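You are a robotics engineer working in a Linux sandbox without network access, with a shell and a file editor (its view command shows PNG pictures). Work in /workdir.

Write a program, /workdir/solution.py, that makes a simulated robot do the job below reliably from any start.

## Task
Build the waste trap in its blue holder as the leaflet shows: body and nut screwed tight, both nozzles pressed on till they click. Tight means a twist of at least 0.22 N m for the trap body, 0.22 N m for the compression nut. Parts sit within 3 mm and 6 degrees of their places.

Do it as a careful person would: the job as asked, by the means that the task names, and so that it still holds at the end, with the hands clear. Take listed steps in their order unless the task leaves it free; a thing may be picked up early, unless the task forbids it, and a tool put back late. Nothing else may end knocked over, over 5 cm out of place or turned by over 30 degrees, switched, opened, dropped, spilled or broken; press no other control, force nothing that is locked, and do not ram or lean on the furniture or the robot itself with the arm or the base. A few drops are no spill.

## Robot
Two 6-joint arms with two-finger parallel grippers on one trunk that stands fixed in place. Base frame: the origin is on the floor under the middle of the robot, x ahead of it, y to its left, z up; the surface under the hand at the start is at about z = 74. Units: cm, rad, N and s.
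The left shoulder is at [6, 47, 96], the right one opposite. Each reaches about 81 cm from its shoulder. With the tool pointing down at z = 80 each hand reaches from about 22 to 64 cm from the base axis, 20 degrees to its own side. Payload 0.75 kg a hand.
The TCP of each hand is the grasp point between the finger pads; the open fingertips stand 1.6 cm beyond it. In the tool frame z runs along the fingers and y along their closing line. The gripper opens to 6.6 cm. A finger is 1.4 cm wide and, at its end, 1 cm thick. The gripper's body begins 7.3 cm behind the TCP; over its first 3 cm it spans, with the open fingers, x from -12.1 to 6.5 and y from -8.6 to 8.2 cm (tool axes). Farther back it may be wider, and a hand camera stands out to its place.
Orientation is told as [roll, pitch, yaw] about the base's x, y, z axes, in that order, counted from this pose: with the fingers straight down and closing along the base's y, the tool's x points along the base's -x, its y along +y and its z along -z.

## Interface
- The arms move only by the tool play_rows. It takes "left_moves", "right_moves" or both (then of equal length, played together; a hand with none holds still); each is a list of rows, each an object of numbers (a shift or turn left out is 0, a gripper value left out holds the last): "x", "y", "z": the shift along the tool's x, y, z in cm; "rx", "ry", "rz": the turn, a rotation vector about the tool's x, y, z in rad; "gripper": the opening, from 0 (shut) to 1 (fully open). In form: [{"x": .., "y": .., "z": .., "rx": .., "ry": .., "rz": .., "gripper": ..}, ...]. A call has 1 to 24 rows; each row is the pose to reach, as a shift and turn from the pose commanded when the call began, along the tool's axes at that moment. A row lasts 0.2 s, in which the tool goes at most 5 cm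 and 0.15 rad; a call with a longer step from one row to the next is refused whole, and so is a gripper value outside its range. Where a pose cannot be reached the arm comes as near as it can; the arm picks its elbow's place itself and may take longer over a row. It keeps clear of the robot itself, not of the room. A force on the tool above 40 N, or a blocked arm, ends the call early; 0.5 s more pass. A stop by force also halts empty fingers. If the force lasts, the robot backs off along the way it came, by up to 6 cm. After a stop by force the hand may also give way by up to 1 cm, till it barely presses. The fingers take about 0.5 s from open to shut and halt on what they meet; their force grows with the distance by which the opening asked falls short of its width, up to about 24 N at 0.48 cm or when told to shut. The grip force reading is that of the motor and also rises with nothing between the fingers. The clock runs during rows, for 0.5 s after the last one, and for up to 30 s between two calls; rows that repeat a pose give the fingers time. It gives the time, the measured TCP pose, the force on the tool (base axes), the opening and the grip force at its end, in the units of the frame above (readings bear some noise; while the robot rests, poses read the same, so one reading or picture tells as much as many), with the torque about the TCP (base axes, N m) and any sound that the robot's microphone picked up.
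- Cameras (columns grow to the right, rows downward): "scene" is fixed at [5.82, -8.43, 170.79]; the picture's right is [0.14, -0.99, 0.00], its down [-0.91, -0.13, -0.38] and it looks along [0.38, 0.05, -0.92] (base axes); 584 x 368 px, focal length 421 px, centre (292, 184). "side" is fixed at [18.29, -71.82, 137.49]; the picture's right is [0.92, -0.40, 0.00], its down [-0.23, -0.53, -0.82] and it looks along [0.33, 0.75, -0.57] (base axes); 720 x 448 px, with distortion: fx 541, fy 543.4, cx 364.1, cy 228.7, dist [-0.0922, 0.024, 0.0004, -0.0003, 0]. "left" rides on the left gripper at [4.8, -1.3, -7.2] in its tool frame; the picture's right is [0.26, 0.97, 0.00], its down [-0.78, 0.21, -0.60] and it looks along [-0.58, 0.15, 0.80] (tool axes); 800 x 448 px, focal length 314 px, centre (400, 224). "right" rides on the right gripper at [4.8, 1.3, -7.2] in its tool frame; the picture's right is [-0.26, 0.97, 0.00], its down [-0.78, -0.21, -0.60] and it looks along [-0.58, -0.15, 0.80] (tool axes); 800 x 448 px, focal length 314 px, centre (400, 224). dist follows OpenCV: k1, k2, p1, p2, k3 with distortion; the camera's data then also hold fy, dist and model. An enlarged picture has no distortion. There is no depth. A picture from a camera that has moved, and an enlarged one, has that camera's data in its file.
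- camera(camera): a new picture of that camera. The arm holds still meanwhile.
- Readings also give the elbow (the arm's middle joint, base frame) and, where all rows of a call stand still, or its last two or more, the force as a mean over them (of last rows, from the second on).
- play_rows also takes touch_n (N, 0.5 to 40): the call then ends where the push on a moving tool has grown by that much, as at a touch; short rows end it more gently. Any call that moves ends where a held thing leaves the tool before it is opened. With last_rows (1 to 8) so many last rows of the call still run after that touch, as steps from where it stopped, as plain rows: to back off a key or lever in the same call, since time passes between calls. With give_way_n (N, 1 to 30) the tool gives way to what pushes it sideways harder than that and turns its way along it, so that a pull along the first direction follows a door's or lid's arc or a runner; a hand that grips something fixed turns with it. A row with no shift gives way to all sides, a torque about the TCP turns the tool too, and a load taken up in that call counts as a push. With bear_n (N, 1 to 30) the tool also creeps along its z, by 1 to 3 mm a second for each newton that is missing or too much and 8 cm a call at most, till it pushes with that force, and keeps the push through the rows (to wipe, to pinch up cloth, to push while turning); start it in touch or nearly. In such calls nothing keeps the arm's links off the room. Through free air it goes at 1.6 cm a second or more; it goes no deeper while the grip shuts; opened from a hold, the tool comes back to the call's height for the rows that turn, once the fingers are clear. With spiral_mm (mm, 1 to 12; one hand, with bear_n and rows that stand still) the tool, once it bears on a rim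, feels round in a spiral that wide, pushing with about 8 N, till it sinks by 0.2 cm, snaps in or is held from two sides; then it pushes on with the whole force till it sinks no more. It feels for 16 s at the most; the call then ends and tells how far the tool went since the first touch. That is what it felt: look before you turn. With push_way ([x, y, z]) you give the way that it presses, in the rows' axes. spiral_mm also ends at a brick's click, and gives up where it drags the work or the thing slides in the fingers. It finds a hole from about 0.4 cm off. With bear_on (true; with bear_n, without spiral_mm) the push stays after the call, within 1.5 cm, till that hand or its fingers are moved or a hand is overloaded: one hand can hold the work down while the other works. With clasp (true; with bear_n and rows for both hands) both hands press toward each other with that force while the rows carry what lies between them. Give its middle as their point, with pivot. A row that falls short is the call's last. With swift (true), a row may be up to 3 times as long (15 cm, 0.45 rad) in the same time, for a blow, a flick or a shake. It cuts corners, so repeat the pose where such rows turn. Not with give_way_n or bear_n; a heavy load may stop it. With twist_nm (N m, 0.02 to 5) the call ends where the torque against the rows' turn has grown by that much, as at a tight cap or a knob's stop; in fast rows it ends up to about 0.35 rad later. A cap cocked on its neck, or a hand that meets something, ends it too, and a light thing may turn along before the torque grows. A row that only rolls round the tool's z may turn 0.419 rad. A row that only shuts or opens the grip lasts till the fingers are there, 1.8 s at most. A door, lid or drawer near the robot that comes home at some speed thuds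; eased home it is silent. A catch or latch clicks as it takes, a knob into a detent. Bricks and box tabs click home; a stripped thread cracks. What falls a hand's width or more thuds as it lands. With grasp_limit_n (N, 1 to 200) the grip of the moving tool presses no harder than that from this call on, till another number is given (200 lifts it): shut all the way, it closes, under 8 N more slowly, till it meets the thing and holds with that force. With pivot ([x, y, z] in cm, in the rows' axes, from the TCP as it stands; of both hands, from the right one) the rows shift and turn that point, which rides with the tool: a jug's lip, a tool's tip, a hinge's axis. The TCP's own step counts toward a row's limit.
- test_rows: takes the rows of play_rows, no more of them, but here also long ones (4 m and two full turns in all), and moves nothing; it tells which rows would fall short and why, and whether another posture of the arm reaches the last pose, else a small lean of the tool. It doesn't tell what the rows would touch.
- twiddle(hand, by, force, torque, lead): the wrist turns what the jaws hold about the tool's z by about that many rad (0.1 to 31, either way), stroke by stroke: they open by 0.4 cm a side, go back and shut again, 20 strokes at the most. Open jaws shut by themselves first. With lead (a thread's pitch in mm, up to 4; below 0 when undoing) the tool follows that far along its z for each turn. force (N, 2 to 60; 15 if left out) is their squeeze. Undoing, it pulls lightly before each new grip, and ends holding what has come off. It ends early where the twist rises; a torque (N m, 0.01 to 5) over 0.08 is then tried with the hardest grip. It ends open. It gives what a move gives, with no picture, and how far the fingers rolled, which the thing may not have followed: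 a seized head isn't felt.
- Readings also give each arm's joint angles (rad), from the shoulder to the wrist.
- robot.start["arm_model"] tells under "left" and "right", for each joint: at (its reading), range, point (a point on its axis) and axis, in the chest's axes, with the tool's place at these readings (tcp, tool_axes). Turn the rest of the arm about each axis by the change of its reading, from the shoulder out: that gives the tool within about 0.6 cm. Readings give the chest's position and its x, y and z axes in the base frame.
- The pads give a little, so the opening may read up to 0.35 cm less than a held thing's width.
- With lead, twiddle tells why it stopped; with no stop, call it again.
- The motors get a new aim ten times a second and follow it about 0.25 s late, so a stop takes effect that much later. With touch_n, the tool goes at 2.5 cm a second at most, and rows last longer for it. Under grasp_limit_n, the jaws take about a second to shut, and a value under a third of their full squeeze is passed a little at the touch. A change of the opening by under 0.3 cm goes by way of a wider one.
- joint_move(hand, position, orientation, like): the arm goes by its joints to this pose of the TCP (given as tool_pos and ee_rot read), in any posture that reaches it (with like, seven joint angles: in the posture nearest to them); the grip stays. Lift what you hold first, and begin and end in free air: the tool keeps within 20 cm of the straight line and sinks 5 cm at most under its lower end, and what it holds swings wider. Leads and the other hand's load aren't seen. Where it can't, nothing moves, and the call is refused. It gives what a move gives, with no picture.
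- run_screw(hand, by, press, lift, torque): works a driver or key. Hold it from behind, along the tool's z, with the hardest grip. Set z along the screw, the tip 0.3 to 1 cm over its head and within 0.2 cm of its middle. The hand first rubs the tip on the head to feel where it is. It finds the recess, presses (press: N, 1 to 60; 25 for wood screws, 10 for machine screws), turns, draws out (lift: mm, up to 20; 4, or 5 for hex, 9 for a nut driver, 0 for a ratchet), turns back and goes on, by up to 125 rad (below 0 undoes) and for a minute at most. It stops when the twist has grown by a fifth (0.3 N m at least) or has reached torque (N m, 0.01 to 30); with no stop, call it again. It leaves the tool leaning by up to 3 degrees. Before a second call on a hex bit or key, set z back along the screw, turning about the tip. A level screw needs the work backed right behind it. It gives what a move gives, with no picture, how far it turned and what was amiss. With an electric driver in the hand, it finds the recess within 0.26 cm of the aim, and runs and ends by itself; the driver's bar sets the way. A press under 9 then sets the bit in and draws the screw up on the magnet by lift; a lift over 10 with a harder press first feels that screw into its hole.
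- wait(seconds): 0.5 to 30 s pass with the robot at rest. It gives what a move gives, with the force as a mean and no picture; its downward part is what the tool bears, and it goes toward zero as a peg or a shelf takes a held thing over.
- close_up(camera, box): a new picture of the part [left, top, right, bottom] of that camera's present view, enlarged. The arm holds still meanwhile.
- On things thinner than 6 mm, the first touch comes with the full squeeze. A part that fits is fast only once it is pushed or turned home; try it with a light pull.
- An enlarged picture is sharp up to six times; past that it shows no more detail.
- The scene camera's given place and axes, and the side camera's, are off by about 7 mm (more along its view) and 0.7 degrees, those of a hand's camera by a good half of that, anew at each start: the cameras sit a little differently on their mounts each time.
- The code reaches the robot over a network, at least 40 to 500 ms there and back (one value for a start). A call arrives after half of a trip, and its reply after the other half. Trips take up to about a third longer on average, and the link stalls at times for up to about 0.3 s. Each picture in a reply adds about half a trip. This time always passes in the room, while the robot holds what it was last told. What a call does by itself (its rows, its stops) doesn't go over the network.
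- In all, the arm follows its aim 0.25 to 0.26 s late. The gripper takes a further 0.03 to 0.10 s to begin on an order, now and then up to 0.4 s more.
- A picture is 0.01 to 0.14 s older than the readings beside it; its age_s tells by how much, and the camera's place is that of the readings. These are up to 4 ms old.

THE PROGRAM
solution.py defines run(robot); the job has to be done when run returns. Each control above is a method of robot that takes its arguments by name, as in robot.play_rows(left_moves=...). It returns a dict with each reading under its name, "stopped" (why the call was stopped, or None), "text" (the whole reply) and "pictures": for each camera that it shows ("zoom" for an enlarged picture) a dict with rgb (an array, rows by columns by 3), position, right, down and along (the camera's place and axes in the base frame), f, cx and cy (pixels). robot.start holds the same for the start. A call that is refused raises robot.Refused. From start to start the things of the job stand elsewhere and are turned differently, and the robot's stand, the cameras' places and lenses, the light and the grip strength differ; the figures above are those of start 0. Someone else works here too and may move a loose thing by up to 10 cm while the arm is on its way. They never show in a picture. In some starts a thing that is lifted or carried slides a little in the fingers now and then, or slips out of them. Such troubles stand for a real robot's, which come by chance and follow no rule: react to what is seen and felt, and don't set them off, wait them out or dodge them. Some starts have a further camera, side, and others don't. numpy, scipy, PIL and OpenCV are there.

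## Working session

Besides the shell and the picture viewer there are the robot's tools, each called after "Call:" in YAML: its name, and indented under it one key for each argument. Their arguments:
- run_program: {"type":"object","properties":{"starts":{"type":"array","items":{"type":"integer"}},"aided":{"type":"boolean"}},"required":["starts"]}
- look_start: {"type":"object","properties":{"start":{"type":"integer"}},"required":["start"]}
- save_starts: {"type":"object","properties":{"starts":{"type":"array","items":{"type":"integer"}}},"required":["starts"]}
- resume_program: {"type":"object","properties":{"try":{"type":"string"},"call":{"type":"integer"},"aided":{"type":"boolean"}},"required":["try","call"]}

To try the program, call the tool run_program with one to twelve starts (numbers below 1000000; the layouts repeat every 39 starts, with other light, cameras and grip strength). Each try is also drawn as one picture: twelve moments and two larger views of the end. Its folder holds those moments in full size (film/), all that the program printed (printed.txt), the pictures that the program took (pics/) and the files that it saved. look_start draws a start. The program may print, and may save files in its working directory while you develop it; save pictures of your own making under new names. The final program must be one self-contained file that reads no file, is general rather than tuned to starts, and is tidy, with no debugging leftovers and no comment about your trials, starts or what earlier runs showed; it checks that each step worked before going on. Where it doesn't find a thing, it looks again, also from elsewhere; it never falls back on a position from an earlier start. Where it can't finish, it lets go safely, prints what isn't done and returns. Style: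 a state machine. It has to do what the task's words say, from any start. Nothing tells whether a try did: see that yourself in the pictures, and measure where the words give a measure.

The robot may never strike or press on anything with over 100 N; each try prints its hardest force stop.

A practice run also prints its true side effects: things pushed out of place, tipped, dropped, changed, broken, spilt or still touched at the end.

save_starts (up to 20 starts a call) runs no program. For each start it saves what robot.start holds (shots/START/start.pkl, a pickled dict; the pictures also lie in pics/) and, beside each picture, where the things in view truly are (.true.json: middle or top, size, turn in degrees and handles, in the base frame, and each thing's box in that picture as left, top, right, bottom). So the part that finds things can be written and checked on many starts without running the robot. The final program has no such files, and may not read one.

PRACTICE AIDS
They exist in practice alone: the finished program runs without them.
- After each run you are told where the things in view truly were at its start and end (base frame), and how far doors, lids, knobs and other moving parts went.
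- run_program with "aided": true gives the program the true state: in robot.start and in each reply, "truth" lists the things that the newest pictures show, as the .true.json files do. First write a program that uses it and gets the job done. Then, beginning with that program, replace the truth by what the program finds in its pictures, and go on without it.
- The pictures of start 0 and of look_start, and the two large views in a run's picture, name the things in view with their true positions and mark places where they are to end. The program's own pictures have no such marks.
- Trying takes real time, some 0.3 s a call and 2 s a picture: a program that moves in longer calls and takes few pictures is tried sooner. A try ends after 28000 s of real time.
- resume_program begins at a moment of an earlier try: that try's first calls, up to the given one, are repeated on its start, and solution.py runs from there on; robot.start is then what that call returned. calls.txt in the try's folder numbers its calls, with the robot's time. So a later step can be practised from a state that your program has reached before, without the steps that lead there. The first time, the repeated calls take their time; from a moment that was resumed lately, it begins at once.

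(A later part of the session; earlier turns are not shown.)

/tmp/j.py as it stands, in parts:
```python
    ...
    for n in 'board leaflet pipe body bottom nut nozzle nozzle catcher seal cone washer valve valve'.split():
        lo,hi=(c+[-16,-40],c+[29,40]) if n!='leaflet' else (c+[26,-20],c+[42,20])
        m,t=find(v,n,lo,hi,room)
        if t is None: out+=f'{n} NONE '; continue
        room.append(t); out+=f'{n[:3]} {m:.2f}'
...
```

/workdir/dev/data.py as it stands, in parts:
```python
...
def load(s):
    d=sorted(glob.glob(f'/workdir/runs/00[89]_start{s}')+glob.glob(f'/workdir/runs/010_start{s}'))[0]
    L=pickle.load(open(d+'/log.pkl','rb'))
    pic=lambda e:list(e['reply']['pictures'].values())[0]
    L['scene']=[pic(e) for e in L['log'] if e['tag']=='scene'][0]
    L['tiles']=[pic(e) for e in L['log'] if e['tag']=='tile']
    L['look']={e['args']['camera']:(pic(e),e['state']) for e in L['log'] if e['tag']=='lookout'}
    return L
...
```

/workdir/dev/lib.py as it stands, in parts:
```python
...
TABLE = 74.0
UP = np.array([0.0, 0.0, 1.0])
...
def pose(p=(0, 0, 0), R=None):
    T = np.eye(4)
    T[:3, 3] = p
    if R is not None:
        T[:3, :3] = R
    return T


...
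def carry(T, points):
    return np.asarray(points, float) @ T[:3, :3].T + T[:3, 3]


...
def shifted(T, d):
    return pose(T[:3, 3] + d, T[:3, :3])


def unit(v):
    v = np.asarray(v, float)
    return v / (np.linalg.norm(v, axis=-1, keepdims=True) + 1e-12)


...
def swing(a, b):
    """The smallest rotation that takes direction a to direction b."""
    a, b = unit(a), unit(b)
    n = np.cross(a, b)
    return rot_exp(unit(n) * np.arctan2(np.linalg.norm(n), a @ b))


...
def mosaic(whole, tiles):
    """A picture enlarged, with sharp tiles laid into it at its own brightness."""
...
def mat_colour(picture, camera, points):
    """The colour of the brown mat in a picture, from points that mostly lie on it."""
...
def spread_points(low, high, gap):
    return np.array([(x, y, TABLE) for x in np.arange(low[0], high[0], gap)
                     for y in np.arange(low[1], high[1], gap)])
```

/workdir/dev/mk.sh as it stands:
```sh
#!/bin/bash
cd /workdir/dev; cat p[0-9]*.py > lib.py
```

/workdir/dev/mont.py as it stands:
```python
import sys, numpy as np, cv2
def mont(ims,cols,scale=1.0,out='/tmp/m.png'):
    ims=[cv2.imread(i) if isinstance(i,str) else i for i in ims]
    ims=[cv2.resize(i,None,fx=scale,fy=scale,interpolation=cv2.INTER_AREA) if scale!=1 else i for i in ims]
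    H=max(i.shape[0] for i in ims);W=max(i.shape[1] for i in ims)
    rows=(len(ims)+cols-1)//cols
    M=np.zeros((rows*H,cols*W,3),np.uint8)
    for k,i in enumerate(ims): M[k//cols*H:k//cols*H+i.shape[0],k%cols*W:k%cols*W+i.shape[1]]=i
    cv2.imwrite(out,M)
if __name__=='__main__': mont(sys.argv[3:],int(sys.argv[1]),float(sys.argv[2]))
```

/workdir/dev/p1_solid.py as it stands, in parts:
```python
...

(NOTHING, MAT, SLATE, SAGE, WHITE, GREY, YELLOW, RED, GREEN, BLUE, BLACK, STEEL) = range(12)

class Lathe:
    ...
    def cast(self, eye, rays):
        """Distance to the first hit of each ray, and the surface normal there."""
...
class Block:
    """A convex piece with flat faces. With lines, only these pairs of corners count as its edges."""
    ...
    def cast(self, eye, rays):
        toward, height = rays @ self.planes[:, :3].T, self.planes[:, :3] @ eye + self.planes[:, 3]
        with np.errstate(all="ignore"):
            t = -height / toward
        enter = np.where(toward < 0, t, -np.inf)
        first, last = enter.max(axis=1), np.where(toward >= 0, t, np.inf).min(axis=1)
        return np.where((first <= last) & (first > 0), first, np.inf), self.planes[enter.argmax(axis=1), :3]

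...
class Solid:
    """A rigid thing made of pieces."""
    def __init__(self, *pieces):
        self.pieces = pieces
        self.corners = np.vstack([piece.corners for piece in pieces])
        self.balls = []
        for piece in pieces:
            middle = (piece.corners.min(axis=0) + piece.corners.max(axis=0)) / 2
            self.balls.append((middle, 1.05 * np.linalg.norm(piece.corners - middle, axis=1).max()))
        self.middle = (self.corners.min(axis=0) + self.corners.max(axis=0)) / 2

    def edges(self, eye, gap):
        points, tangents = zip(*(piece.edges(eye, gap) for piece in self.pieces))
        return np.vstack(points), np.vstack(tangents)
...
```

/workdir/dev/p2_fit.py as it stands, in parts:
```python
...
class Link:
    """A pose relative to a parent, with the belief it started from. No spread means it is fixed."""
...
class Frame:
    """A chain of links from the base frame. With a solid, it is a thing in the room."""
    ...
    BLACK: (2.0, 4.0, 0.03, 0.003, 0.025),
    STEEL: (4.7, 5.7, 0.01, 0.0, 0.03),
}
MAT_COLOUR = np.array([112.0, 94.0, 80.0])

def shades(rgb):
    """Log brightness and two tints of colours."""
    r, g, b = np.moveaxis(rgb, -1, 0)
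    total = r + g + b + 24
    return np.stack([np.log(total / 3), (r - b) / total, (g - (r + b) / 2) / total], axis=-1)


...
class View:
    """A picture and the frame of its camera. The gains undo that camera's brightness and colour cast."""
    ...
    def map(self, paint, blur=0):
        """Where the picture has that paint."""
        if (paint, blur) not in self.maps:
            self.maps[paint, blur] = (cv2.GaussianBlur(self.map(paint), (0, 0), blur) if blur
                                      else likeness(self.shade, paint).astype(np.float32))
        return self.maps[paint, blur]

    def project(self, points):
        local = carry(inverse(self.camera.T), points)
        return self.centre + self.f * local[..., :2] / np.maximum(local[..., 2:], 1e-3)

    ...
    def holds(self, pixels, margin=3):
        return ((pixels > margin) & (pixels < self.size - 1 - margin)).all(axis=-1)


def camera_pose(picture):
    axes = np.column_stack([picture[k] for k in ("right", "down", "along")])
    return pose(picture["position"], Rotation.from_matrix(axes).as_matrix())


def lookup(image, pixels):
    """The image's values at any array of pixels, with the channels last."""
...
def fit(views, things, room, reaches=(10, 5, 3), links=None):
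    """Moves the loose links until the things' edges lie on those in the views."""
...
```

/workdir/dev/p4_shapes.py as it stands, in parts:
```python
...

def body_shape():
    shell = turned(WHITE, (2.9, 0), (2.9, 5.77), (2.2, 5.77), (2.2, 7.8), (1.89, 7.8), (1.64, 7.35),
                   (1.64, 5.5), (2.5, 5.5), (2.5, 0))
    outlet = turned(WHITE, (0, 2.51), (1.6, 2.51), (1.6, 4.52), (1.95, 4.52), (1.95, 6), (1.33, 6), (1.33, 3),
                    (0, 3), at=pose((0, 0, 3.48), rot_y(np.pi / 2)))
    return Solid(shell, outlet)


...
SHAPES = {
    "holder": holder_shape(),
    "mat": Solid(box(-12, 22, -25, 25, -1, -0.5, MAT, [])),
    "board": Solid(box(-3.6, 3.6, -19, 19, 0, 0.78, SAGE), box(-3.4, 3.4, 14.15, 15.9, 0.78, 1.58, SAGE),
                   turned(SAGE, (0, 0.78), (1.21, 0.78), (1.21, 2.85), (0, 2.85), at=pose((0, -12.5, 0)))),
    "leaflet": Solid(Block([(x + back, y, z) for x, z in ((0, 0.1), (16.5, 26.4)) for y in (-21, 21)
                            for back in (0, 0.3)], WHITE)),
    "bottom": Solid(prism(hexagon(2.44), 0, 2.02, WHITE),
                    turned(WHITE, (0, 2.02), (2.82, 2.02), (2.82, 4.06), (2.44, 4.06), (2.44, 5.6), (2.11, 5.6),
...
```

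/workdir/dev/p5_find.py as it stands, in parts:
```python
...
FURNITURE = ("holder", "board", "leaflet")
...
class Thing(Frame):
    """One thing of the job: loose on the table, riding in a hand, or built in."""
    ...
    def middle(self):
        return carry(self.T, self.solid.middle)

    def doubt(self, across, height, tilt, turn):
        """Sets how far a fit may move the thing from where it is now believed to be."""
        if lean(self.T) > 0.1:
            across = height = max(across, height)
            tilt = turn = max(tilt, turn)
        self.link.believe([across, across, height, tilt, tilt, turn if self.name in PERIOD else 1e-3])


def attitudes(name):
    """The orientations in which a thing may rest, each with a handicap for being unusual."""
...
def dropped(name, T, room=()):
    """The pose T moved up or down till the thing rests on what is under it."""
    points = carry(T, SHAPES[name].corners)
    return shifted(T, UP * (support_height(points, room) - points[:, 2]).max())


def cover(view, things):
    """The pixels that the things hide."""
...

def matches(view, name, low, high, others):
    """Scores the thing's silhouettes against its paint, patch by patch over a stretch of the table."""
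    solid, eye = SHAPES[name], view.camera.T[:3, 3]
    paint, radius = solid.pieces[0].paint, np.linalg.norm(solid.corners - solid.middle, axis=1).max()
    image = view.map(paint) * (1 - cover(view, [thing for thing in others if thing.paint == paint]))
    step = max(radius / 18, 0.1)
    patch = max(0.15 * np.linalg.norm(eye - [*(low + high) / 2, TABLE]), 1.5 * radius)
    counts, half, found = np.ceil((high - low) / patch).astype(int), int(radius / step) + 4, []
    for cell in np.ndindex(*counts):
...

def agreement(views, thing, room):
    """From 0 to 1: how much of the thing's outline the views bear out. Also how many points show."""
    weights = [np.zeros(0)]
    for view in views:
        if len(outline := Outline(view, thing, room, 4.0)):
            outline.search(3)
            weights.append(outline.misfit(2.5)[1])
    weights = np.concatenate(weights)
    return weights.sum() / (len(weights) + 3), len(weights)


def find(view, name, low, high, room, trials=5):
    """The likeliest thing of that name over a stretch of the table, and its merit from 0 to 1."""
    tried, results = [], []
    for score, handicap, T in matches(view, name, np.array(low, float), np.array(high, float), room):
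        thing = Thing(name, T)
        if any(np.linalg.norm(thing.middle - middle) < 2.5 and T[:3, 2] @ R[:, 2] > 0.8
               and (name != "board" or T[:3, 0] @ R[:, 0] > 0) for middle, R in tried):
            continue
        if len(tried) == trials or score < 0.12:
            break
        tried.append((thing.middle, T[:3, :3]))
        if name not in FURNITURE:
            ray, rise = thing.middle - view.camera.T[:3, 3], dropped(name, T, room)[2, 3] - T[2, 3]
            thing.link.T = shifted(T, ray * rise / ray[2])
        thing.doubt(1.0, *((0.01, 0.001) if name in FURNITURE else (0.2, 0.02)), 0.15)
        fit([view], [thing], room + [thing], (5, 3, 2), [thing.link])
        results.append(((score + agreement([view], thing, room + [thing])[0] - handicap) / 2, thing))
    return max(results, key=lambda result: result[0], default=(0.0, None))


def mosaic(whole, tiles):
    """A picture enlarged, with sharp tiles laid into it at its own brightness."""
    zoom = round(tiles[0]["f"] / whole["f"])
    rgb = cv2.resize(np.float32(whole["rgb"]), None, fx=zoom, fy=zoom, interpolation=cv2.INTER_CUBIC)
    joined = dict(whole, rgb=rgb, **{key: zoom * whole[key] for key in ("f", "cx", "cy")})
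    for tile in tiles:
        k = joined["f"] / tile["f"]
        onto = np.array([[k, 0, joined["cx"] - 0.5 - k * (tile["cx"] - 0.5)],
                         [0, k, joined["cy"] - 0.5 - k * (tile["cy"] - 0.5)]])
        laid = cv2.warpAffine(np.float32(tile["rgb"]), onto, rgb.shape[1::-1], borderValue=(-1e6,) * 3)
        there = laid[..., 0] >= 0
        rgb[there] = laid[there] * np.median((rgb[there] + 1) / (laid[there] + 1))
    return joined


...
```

```bash
cd /workdir/dev; python mont.py 2 0.9 /tmp/det9.png /tmp/det23.png /tmp/det0.png /tmp/det14.png
```

```text
(no output)
```

View /tmp/m.png

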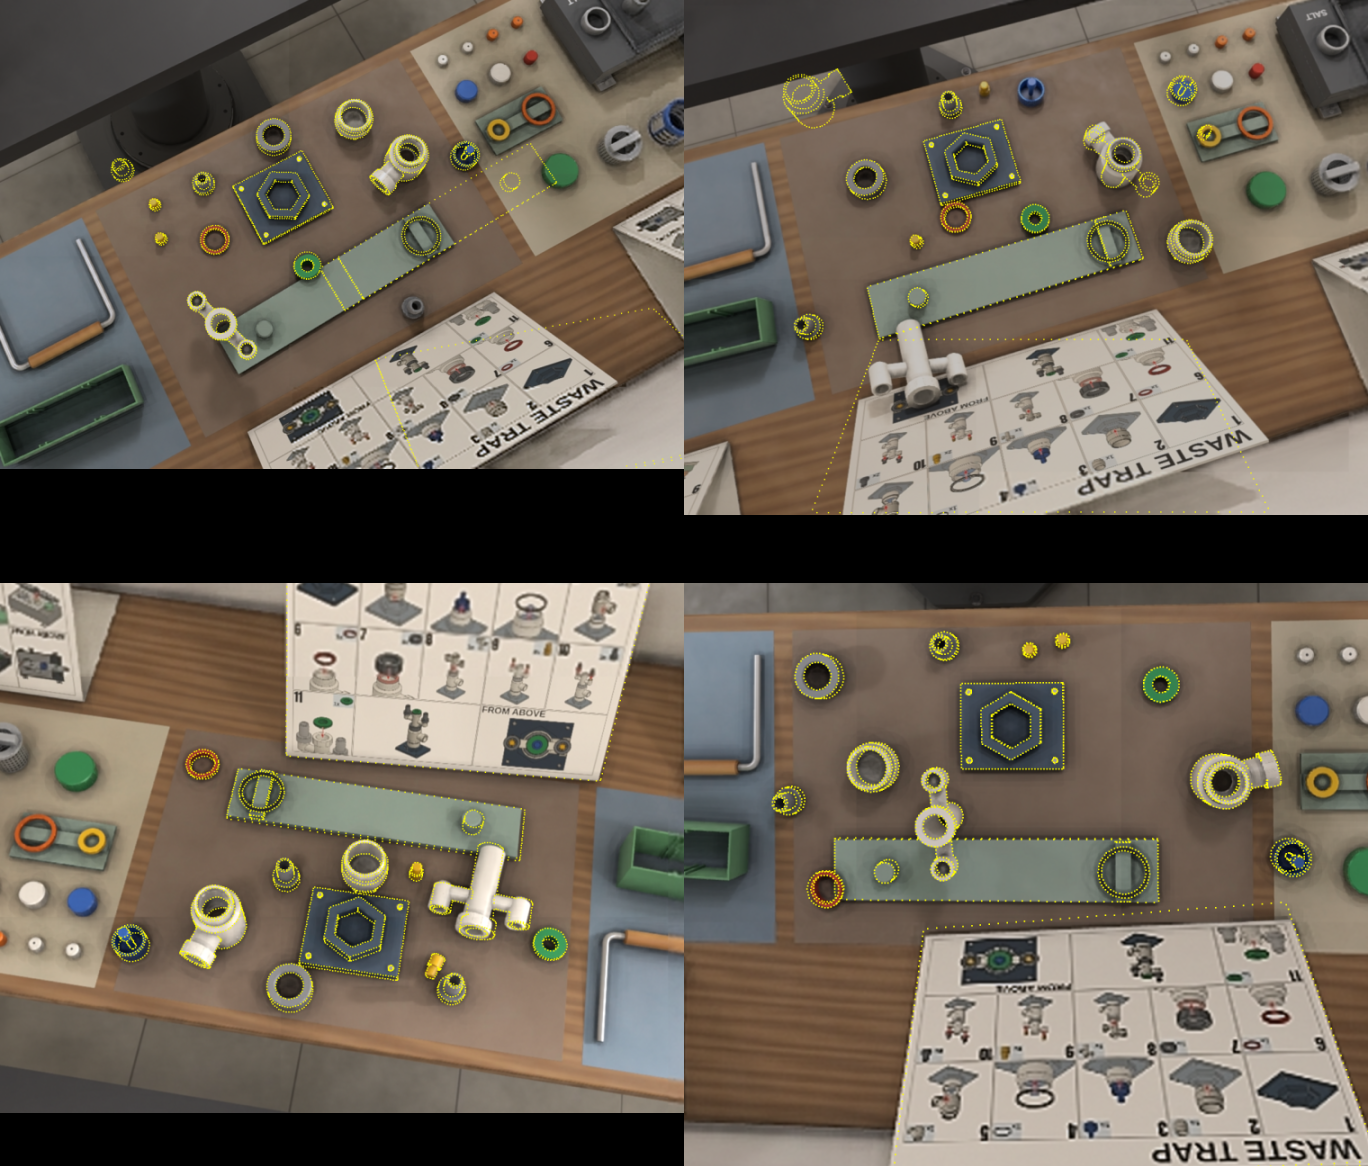

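```bash
cd /workdir/dev; python - <<'E'
s=open('p4_shapes.py').read()
s=s.replace("(16.5, 26.4)","(13.8, 26.3)").replace("for back in (0, 0.3)], WHITE))","for back in (0, 0.3)], PAPER))")
open('p4_shapes.py','w').write(s)
s=open('p1_solid.py').read()
s=s.replace("BLACK, STEEL) = range(12)","BLACK, STEEL, PAPER) = range(13)")
open('p1_solid.py','w').write(s)
s=open('p2_fit.py').read()
s=s.replace("    STEEL: (4.7, 5.7, 0.01, 0.0, 0.03),\n","    STEEL: (4.7, 5.7, 0.01, 0.0, 0.03),\n    PAPER: (4.9, 5.7, 0.055, 0.004, 0.015),\n")
open('p2_fit.py','w').write(s)
s=open('p5_find.py').read()
a=s.index('def matches'); b=s.index('def agreement')
s=s[:a]+'''def spots(view, image, solid, low, high):
    """Places over a stretch of the table where the image shows a blot of the solid's size, best first."""
    blur = 0.35 * np.prod(np.ptp(solid.corners, axis=0)[:2]) ** 0.5
    step, margin = blur / 5, 3 * blur
    x, y = np.meshgrid(*(np.arange(a - margin, b + margin, step) for a, b in zip(low, high)))
    grid = np.stack([x, y, np.full(x.shape, TABLE + solid.middle[2])], axis=-1)
    pixels = view.project(grid)
    seen = lookup(image, pixels)[..., 0] * view.holds(pixels, 0)
    blot = cv2.GaussianBlur(seen, (0, 0), 5) - 0.7 * cv2.GaussianBlur(seen, (0, 0), 12)
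    blot[((grid[..., :2] < low) | (grid[..., :2] > high)).any(axis=-1)] = 0
    peak = (blot == ndimage.maximum_filter(blot, 11)) & (blot > 0.02)
    return grid[peak][np.argsort(-blot[peak])]


def grain(image, floor):
    """The direction of an image's edges as a doubled angle, of full length where they are clear."""
    dx, dy = (cv2.Sobel(np.float32(image), -1, *way, scale=0.25).reshape(*image.shape[:2], -1)
              for way in ((1, 0), (0, 1)))
    power = (dx * dx + dy * dy).sum(axis=2) + floor ** 2
    return (dx * dx - dy * dy).sum(axis=2) / power, 2 * (dx * dy).sum(axis=2) / power


def matches(view, image, name, spot):
    """Scores the thing's silhouette in each attitude near a spot: (score, handicap, pose), best first."""
    solid, eye = SHAPES[name], view.camera.T[:3, 3]
    radius = np.linalg.norm(solid.corners - solid.middle, axis=1).max()
    step = max(radius / 20, 0.1)
    half, slack = int(radius / step) + 4, int(0.7 * radius / step) + 2
    grid = np.mgrid[-half - slack:half + slack + 1, -half - slack:half + slack + 1].transpose(1, 2, 0)
    grid = spot + step * grid @ swing(UP, spot - eye).T[:2]
    pixels = view.project(grid)
    seen, edges = lookup(image, pixels)[..., 0] * view.holds(pixels, 0), grain(lookup(view.rgb, pixels), 25)
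    rays, found = unit(grid[slack:-slack, slack:-slack] - eye).reshape(-1, 3), []
    for R, handicap in attitudes(name):
        T = pose(spot - R @ solid.middle, R)
        inside = np.uint8(cast([(solid, T)], eye, rays)[3] == 0).reshape(2 * half + 1, -1)
        around, rim = cv2.dilate(inside, np.ones((7, 7), np.uint8)) - inside, grain(inside, 0.3)
        kernels = [inside / inside.sum() - around / around.sum(), *(rim / np.hypot(*rim).sum())]
        score = sum(cv2.matchTemplate(layer, np.float32(kernel), cv2.TM_CCORR)
                    for layer, kernel in zip([seen, *edges], kernels)) / 2
        row, column = np.unravel_index(score.argmax(), score.shape)
        ray = grid[row + half, column + half] - eye
        place = eye + ray * (carry(dropped(name, T), solid.middle)[2] - eye[2]) / ray[2]
        found.append((score.max() - handicap, handicap, pose(place - R @ solid.middle, R)))
    return sorted(found, key=lambda match: -match[0])


'''+s[b:]
a=s.index('def find'); b=s.index('def mosaic')
s=s[:a]+'''def find(view, name, low, high, room, places=6):
    """The likeliest thing of that name over a stretch of the table, and its merit from 0 to 1."""
    solid, best = SHAPES[name], (0.0, None)
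    paint = solid.pieces[0].paint
    image = view.map(paint) * (1 - cover(view, [thing for thing in room if thing.paint == paint]))
    for spot in spots(view, image, solid, low, high)[:places]:
        tried = []
        for score, handicap, T in matches(view, image, name, spot):
            if len(tried) == 3 or score < max(best[0] - 0.2, 0.1):
                break
            if any(T[:3, 2] @ R[:, 2] > 0.8 and (name != "board" or T[:3, 0] @ R[:, 0] > 0) for R in tried):
                continue
            tried.append(T[:3, :3])
            if name not in FURNITURE:
                ray = carry(T, solid.middle) - view.camera.T[:3, 3]
                T = shifted(T, ray * (dropped(name, T, room)[2, 3] - T[2, 3]) / ray[2])
            thing = Thing(name, T)
            thing.doubt(1.0, *((0.01, 0.001) if name in FURNITURE else (0.2, 0.02)), 0.15)
            fit([view], [thing], room + [thing], (5, 3, 2), [thing.link])
            merit = (score + agreement([view], thing, room + [thing])[0] - handicap) / 2
            best = max(best, (merit, thing), key=lambda result: result[0])
        if best[0] > 0.62:
            break
    return best


'''+s[b:]
s=s.replace("interpolation=cv2.INTER_CUBIC)","interpolation=cv2.INTER_LINEAR)")
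open('p5_find.py','w').write(s)
E
sh mk.sh; export OMP_NUM_THREADS=1 OPENBLAS_NUM_THREADS=1; python /tmp/j.py 0 1 6 9 12 14 > /tmp/o1 2>&1 & python /tmp/j.py 15 19 20 21 22 23 > /tmp/o2 2>&1; wait; cat /tmp/o1 /tmp/o2
```

```text
0: holder 0.61 [-0.67  0.66] boa 0.43/1.2!! lea 0.48 pip 0.48/0.4 bod 0.71/0.4 bot 0.64/0.2 nut 0.74/0.2 noz 0.59/0.2 noz 0.52/0.2 cat 0.59/0.5 sea 0.66/0.3 con 0.61/0.5 was 0.68/0.6 val 0.61/0.2 val 0.61/0.3  14s
1: holder 0.64 [-0.83 -0.38] boa 0.55 lea 0.47 pip 0.62/0.2 bod 0.75/0.1 bot 0.64/0.0 nut 0.71/0.1 noz 0.53/0.2 noz 0.52/0.2 cat 0.67/0.0 sea 0.59/0.1 con 0.43/0.4(T0vs22) was 0.78/0.1 val 0.63/0.1 val 0.58/0.2  12s
6: holder 0.56 [ 0.7 -0. ] boa 0.44/0.6 lea 0.31 pip 0.55/0.5 bod 0.60/0.3 bot 0.57/0.5 nut 0.69/0.4 noz 0.63/0.3 noz 0.54/0.7 cat 0.60/0.5 sea 0.61/0.5 con 0.47/0.7(T0vs19) was 0.72/0.2 val 0.68/0.3 val 0.66/0.7  12s
9: holder 0.59 [ 2.21 -0.28] boa 0.59/0.3 lea 0.27 pip 0.28/33.1!! bod 0.57/0.3 bot 0.56/0.3 nut 0.62/0.3 noz 0.56/0.3 noz 0.52/0.2 cat 0.49/0.5 sea 0.58/1.4!! con 0.76/0.1 was 0.59/0.6(T0vs24) val 0.58/0.3 val 0.53/0.4  16s
12: holder 0.65 [-0.74 -0.51] boa 0.41 lea 0.55 pip 0.66/0.2 bod 0.75/0.1 bot 0.68/0.1 nut 0.70/0.1 noz 0.57/0.1 noz 0.53/0.0 cat 0.63/0.2 sea 0.66/1.4!! con 0.43/0.4(T0vs18) was 0.62/0.9 val 0.66/0.1 val 0.59/0.1  8s
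14: holder 0.69 [0.3  0.38] boa 0.58/0.1 lea 0.23 pip 0.24/21.6!!(T53vs0) bod 0.27/40.1!! bot 0.31/9.9!! nut 0.68/0.0 noz 0.54/0.0 noz 0.51/0.1 cat 0.52/0.0 sea 0.64/0.0 con 0.52/0.4(T0vs19) was 0.83/0.0 val 0.66/0.1 val 0.63/0.0  14s
15: holder 0.60 [-1.64 -1.84] boa 0.50/0.6 lea 0.26 pip 0.62/0.8 bod 0.60/0.3 bot 0.62/0.2 nut 0.73/0.3 noz 0.58/0.2 noz 0.58/0.3 cat 0.58/0.1 sea 0.62/0.4 con 0.59/0.6 was 0.64/0.3 val 0.65/0.3 val 0.63/0.5  15s
19: holder 0.54 [ 0.02 -0.99] boa 0.48 lea 0.32 pip 0.62/0.5 bod 0.60/0.5 bot 0.61/0.4 nut 0.59/0.7 noz 0.55/0.1 noz 0.39/0.8 cat 0.65/0.5 sea 0.62/0.5 con 0.65/0.4 was 0.62/0.3(T0vs13) val 0.67/0.4 val 0.67/0.3  10s
20: holder 0.64 [-0.03 -0.09] boa 0.49 lea 0.29 pip 0.65/0.2 bod 0.65/0.1 bot 0.66/0.0 nut 0.72/0.1 noz 0.56/0.1 noz 0.56/0.1 cat 0.56/0.2 sea 0.64/0.1 con 0.66/0.1 was 0.66/0.1 val 0.64/0.2 val 0.66/0.1  6s
21: holder 0.63 [-1.33  0.97] boa 0.52/0.2 lea 0.52 pip 0.64/0.1 bod 0.64/0.3 bot 0.63/0.1 nut 0.73/0.2 noz 0.59/0.2 noz 0.55/0.3 cat 0.59/0.2 sea 0.63/0.2 con 0.76/0.2 was 0.47/0.8(T0vs24) val 0.68/0.2 val 0.62/0.2  7s
22: holder 0.66 [ 1.59 -0.76] boa 0.50/2.1!! lea 0.34 pip 0.26/37.6!! bod 0.34/29.9!! bot 0.28/40.8!! nut 0.73/0.4 noz 0.59/0.3 noz 0.58/0.2 cat 0.58/0.2 sea 0.66/0.9 con 0.68/0.4(T0vs6) was 0.78/0.3 val 0.64/0.1 val 0.60/0.2(T177vs0)  15s
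23: holder 0.59 [ 0.35 -0.52] boa 0.63/0.1 lea 0.28 pip 0.21/37.1!!(T0vs54) bod 0.31/48.2!!(T90vs0) bot 0.21/40.4!! nut 0.65/0.2 noz 0.48/0.1 noz 0.46/0.4 cat 0.34/0.2 sea 0.18/36.3!! con 0.73/0.2 was 0.73/0.1 val 0.53/0.2 val 0.34/0.1  16s
```

```bash
cd /workdir/dev; cat > /tmp/k.py <<'E'
import sys,pickle,time; sys.path.insert(0,'/workdir/dev')
from tr import *; from data import load; from mont import mont; from viz import draw
ims=[]
for s in (14,22,23):
    L=load(s); pic=mosaic(L['scene'],L['tiles']); l=Link(camera_pose(pic)); cam=Frame(l)
    v=View(pic,cam,MAT_COLOUR/mat_colour(pic,cam,spread_points((33,-14),(55,18),.7)))
    x,y=np.meshgrid(np.arange(20,95,.25),np.arange(-40,55,.25),indexing='ij'); px=v.project(np.stack([x,y,0*x+74],-1))
    rgb=lookup(v.rgb,px); sh=shades(rgb); k=(sh[...,0]>5)&(x>72)&(x<84)&(abs(y-10)<12); print(np.percentile(sh[k],[10,50,90],axis=0).round(3).tolist())
    ims+=[rgb[::-1,::-1,::-1].clip(0,255).astype(np.uint8)]+[cv2.cvtColor((lookup(v.map(p),px)[::-1,::-1,0]*255).astype(np.uint8),cv2.COLOR_GRAY2BGR) for p in (PAPER,WHITE,GREY)]
mont(ims,4,.9)
E
python /tmp/k.py
```

```text
[[5.137, 0.036, -0.0], [5.253, 0.04, 0.001], [5.283, 0.043, 0.002]]
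[[5.138, 0.038, 0.001], [5.315, 0.043, 0.002], [5.34, 0.048, 0.004]]
[[5.141, 0.027, 0.001], [5.269, 0.033, 0.002], [5.283, 0.037, 0.003]]
```

View /tmp/m.png

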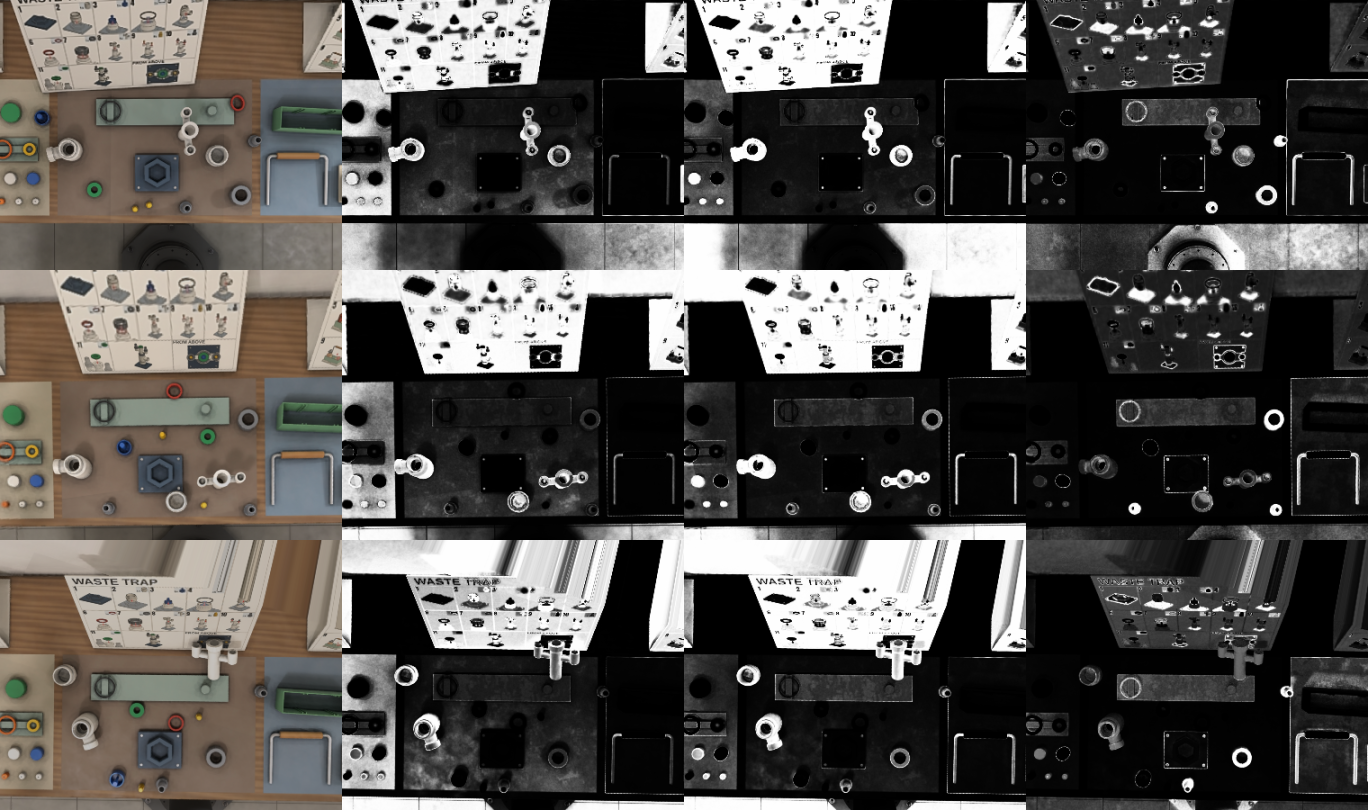

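```bash
cd /workdir/dev; python - <<'E'
s=open('p4_shapes.py').read()
a=s.index('    "leaflet": Solid'); b=s.index('    "bottom": Solid')
s=s[:a]+'''    "leaflet": leaflet_shape(),\n'''+s[b:]
s=s.replace('''def body_shape''','''def leaflet_shape():
    """A sheet that leans back from its foot; only its lower edges stand out against the table."""
    sheet = [[(0.525 * z + back, y, z) for back in (0, 0.3) for z in heights for y in (-21, 21)]
             for heights in ((0.1, 10), (10, 26.3))]
    return Solid(Block(sheet[0], WHITE, [(0, 1), (0, 2), (1, 3)]), Block(sheet[1], WHITE, []))


def body_shape''')
open('p4_shapes.py','w').write(s)
s=open('p1_solid.py').read()
s=s.replace("BLACK, STEEL, PAPER) = range(13)","BLACK, STEEL) = range(12)")
open('p1_solid.py','w').write(s)
s=open('p2_fit.py').read()
s=s.replace("    PAPER: (4.9, 5.7, 0.055, 0.004, 0.015),\n","")
open('p2_fit.py','w').write(s)
s=open('p5_find.py').read()
s=s.replace('''    blot[((grid[..., :2] < low) | (grid[..., :2] > high)).any(axis=-1)] = 0
    peak = (blot == ndimage.maximum_filter(blot, 11)) & (blot > 0.02)
''','''    peak = (blot == ndimage.maximum_filter(blot, 11)) & (blot > 0.02)
    peak &= ((grid[..., :2] > low) & (grid[..., :2] < high)).all(axis=-1)
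''')
s=s.replace('''    radius = np.linalg.norm(solid.corners - solid.middle, axis=1).max()
    step = max(radius / 20, 0.1)
    half, slack = int(radius / step) + 4, int(0.7 * radius / step) + 2
''','''    step = max(solid.radius / 20, 0.1)
    half, slack = int(solid.radius / step) + 4, int(0.7 * solid.radius / step) + 2
''')
a=s.index('def find'); b=s.index('def mosaic')
s=s[:a]+'''def seat(view, name, T, room):
    """A thing fitted to the view from a rough pose, resting on what lies under it."""
    ray = carry(T, SHAPES[name].middle) - view.camera.T[:3, 3]
    if name not in FURNITURE:
        T = shifted(T, ray * (dropped(name, T, room)[2, 3] - T[2, 3]) / ray[2])
    thing = Thing(name, T)
    thing.doubt(2.0, *((0.01, 0.001) if name in FURNITURE else (0.2, 0.02)), 0.15)
    widest = max(0.12 * thing.solid.radius * view.f / np.linalg.norm(ray), 5)
    fit([view], [thing], room + [thing], np.geomspace(widest, 2, 3 if widest < 8 else 5), [thing.link])
    return thing


def find(view, name, low, high, room, places=6):
    """The likeliest thing of that name over a stretch of the table, and its merit from 0 to 1."""
    solid, best = SHAPES[name], (0.0, None)
    paint = solid.pieces[0].paint
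    image = view.map(paint) * (1 - cover(view, [thing for thing in room if thing.paint == paint]))
    for spot in spots(view, image, solid, low, high)[:places]:
        tried = []
        for score, handicap, T in matches(view, image, name, spot):
            if len(tried) == 3 or score < max(best[0] - 0.2, 0.1):
                break
            if not any(T[:3, 2] @ R[:, 2] > 0.8 and (name != "board" or T[:3, 0] @ R[:, 0] > 0) for R in tried):
                tried.append(T[:3, :3])
                thing = seat(view, name, T, room)
                merit = (score + agreement([view], thing, room + [thing])[0] - handicap) / 2
                best = max(best, (merit, thing), key=lambda result: result[0])
        if best[0] > 0.62:
            break
    return best


'''+s[b:]
open('p5_find.py','w').write(s)
s=open('p1_solid.py').read()
s=s.replace('''        self.middle = (self.corners.min(axis=0) + self.corners.max(axis=0)) / 2

''','''        self.middle = (self.corners.min(axis=0) + self.corners.max(axis=0)) / 2
        self.radius = np.linalg.norm(self.corners - self.middle, axis=1).max()

''')
open('p1_solid.py','w').write(s)
s=open('/tmp/j.py').read()
s=s.replace("(c+[26,-20],c+[42,20])","(c+[24,-20],c+[46,20])").replace("c+[-16,-40]","c+[-14,-40]")
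s=s.replace("        if t is None:","""        if m<.45 and SHAPES[n].pieces[0].paint==WHITE and n!='leaflet':
            m2,t2=find(v,n,lo,hi,[r for r in room if r.name!='leaflet'],14); out+=f'[{m:.2f}>{m2:.2f}]'
            if m2>m: m,t=m2,t2
        if t is None:""")
open('/tmp/j.py','w').write(s)
E
sh mk.sh; export OMP_NUM_THREADS=1 OPENBLAS_NUM_THREADS=1; python /tmp/j.py 0 1 6 9 12 14 > /tmp/o1 2>&1 & python /tmp/j.py 15 19 20 21 22 23 > /tmp/o2 2>&1; wait; cat /tmp/o1 /tmp/o2 | sed 's/ \(nut\|noz\|val\|con\|was\|bot\|bod\|cat\) 0.[5-9].\/0..\b//g'; python mont.py 2 0.8 /tmp/det23.png /tmp/det22.png /tmp/det19.png /tmp/det6.png
```

```text
0: holder 0.61 [-0.67  0.66] boa 0.55/0.4 lea 0.60 pip 0.55/1.1 sea 0.66/0.3  10s
1: holder 0.64 [-0.83 -0.38] boa 0.55 lea 0.57 pip 0.65/0.2 sea 0.59/0.1 con 0.43/0.4(T0vs22)  6s
6: holder 0.56 [ 0.68 -0.02] boa 0.52/0.7 lea 0.52 pip 0.58/0.5 sea 0.61/0.5 con 0.47/0.7(T0vs19)  13s
9: holder 0.59 [ 2.21 -0.28] boa 0.58/0.3 lea 0.53 pip 0.61/0.9 cat 0.49/0.5 sea 0.58/1.4!!(T0vs24)  12s
12: holder 0.65 [-0.74 -0.51] boa 0.56 lea 0.65 pip 0.67/0.2 sea 0.68/0.1 con 0.44/0.4(T0vs18)  7s
14: holder 0.69 [0.3  0.38] boa 0.59/0.1 lea 0.53 pip 0.60/0.0 sea 0.64/0.0(T0vs19)  9s
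15: holder 0.60 [-1.63 -1.84] boa 0.50/0.5 lea 0.57 pip 0.62/1.4!! sea 0.63/0.4  11s
19: holder 0.54 [ 0.01 -0.99] boa 0.44 leaflet NONE pip 0.62/0.5 noz 0.39/0.8 sea 0.56/1.1(T0vs13)  7s
20: holder 0.64 [-0.03 -0.09] boa 0.56 lea 0.69 pip 0.65/0.2 sea 0.64/0.1  8s
21: holder 0.63 [-1.33  0.97] boa 0.51/0.2 lea 0.58 pip 0.64/0.1 sea 0.63/0.2 was 0.46/0.8(T0vs24)  7s
22: holder 0.66 [ 1.59 -0.76] boa 0.66/0.3 lea 0.57 pip 0.55/0.2 sea 0.69/0.3(T0vs6)(T177vs0)  10s
23: holder 0.59 [ 0.35 -0.52] boa 0.64/0.1 lea 0.57 [0.30>0.30]pip 0.30/2.0!! noz 0.48/0.1 noz 0.45/0.4 cat 0.35/0.2 sea 0.67/0.3 val 0.34/0.1  21s
```

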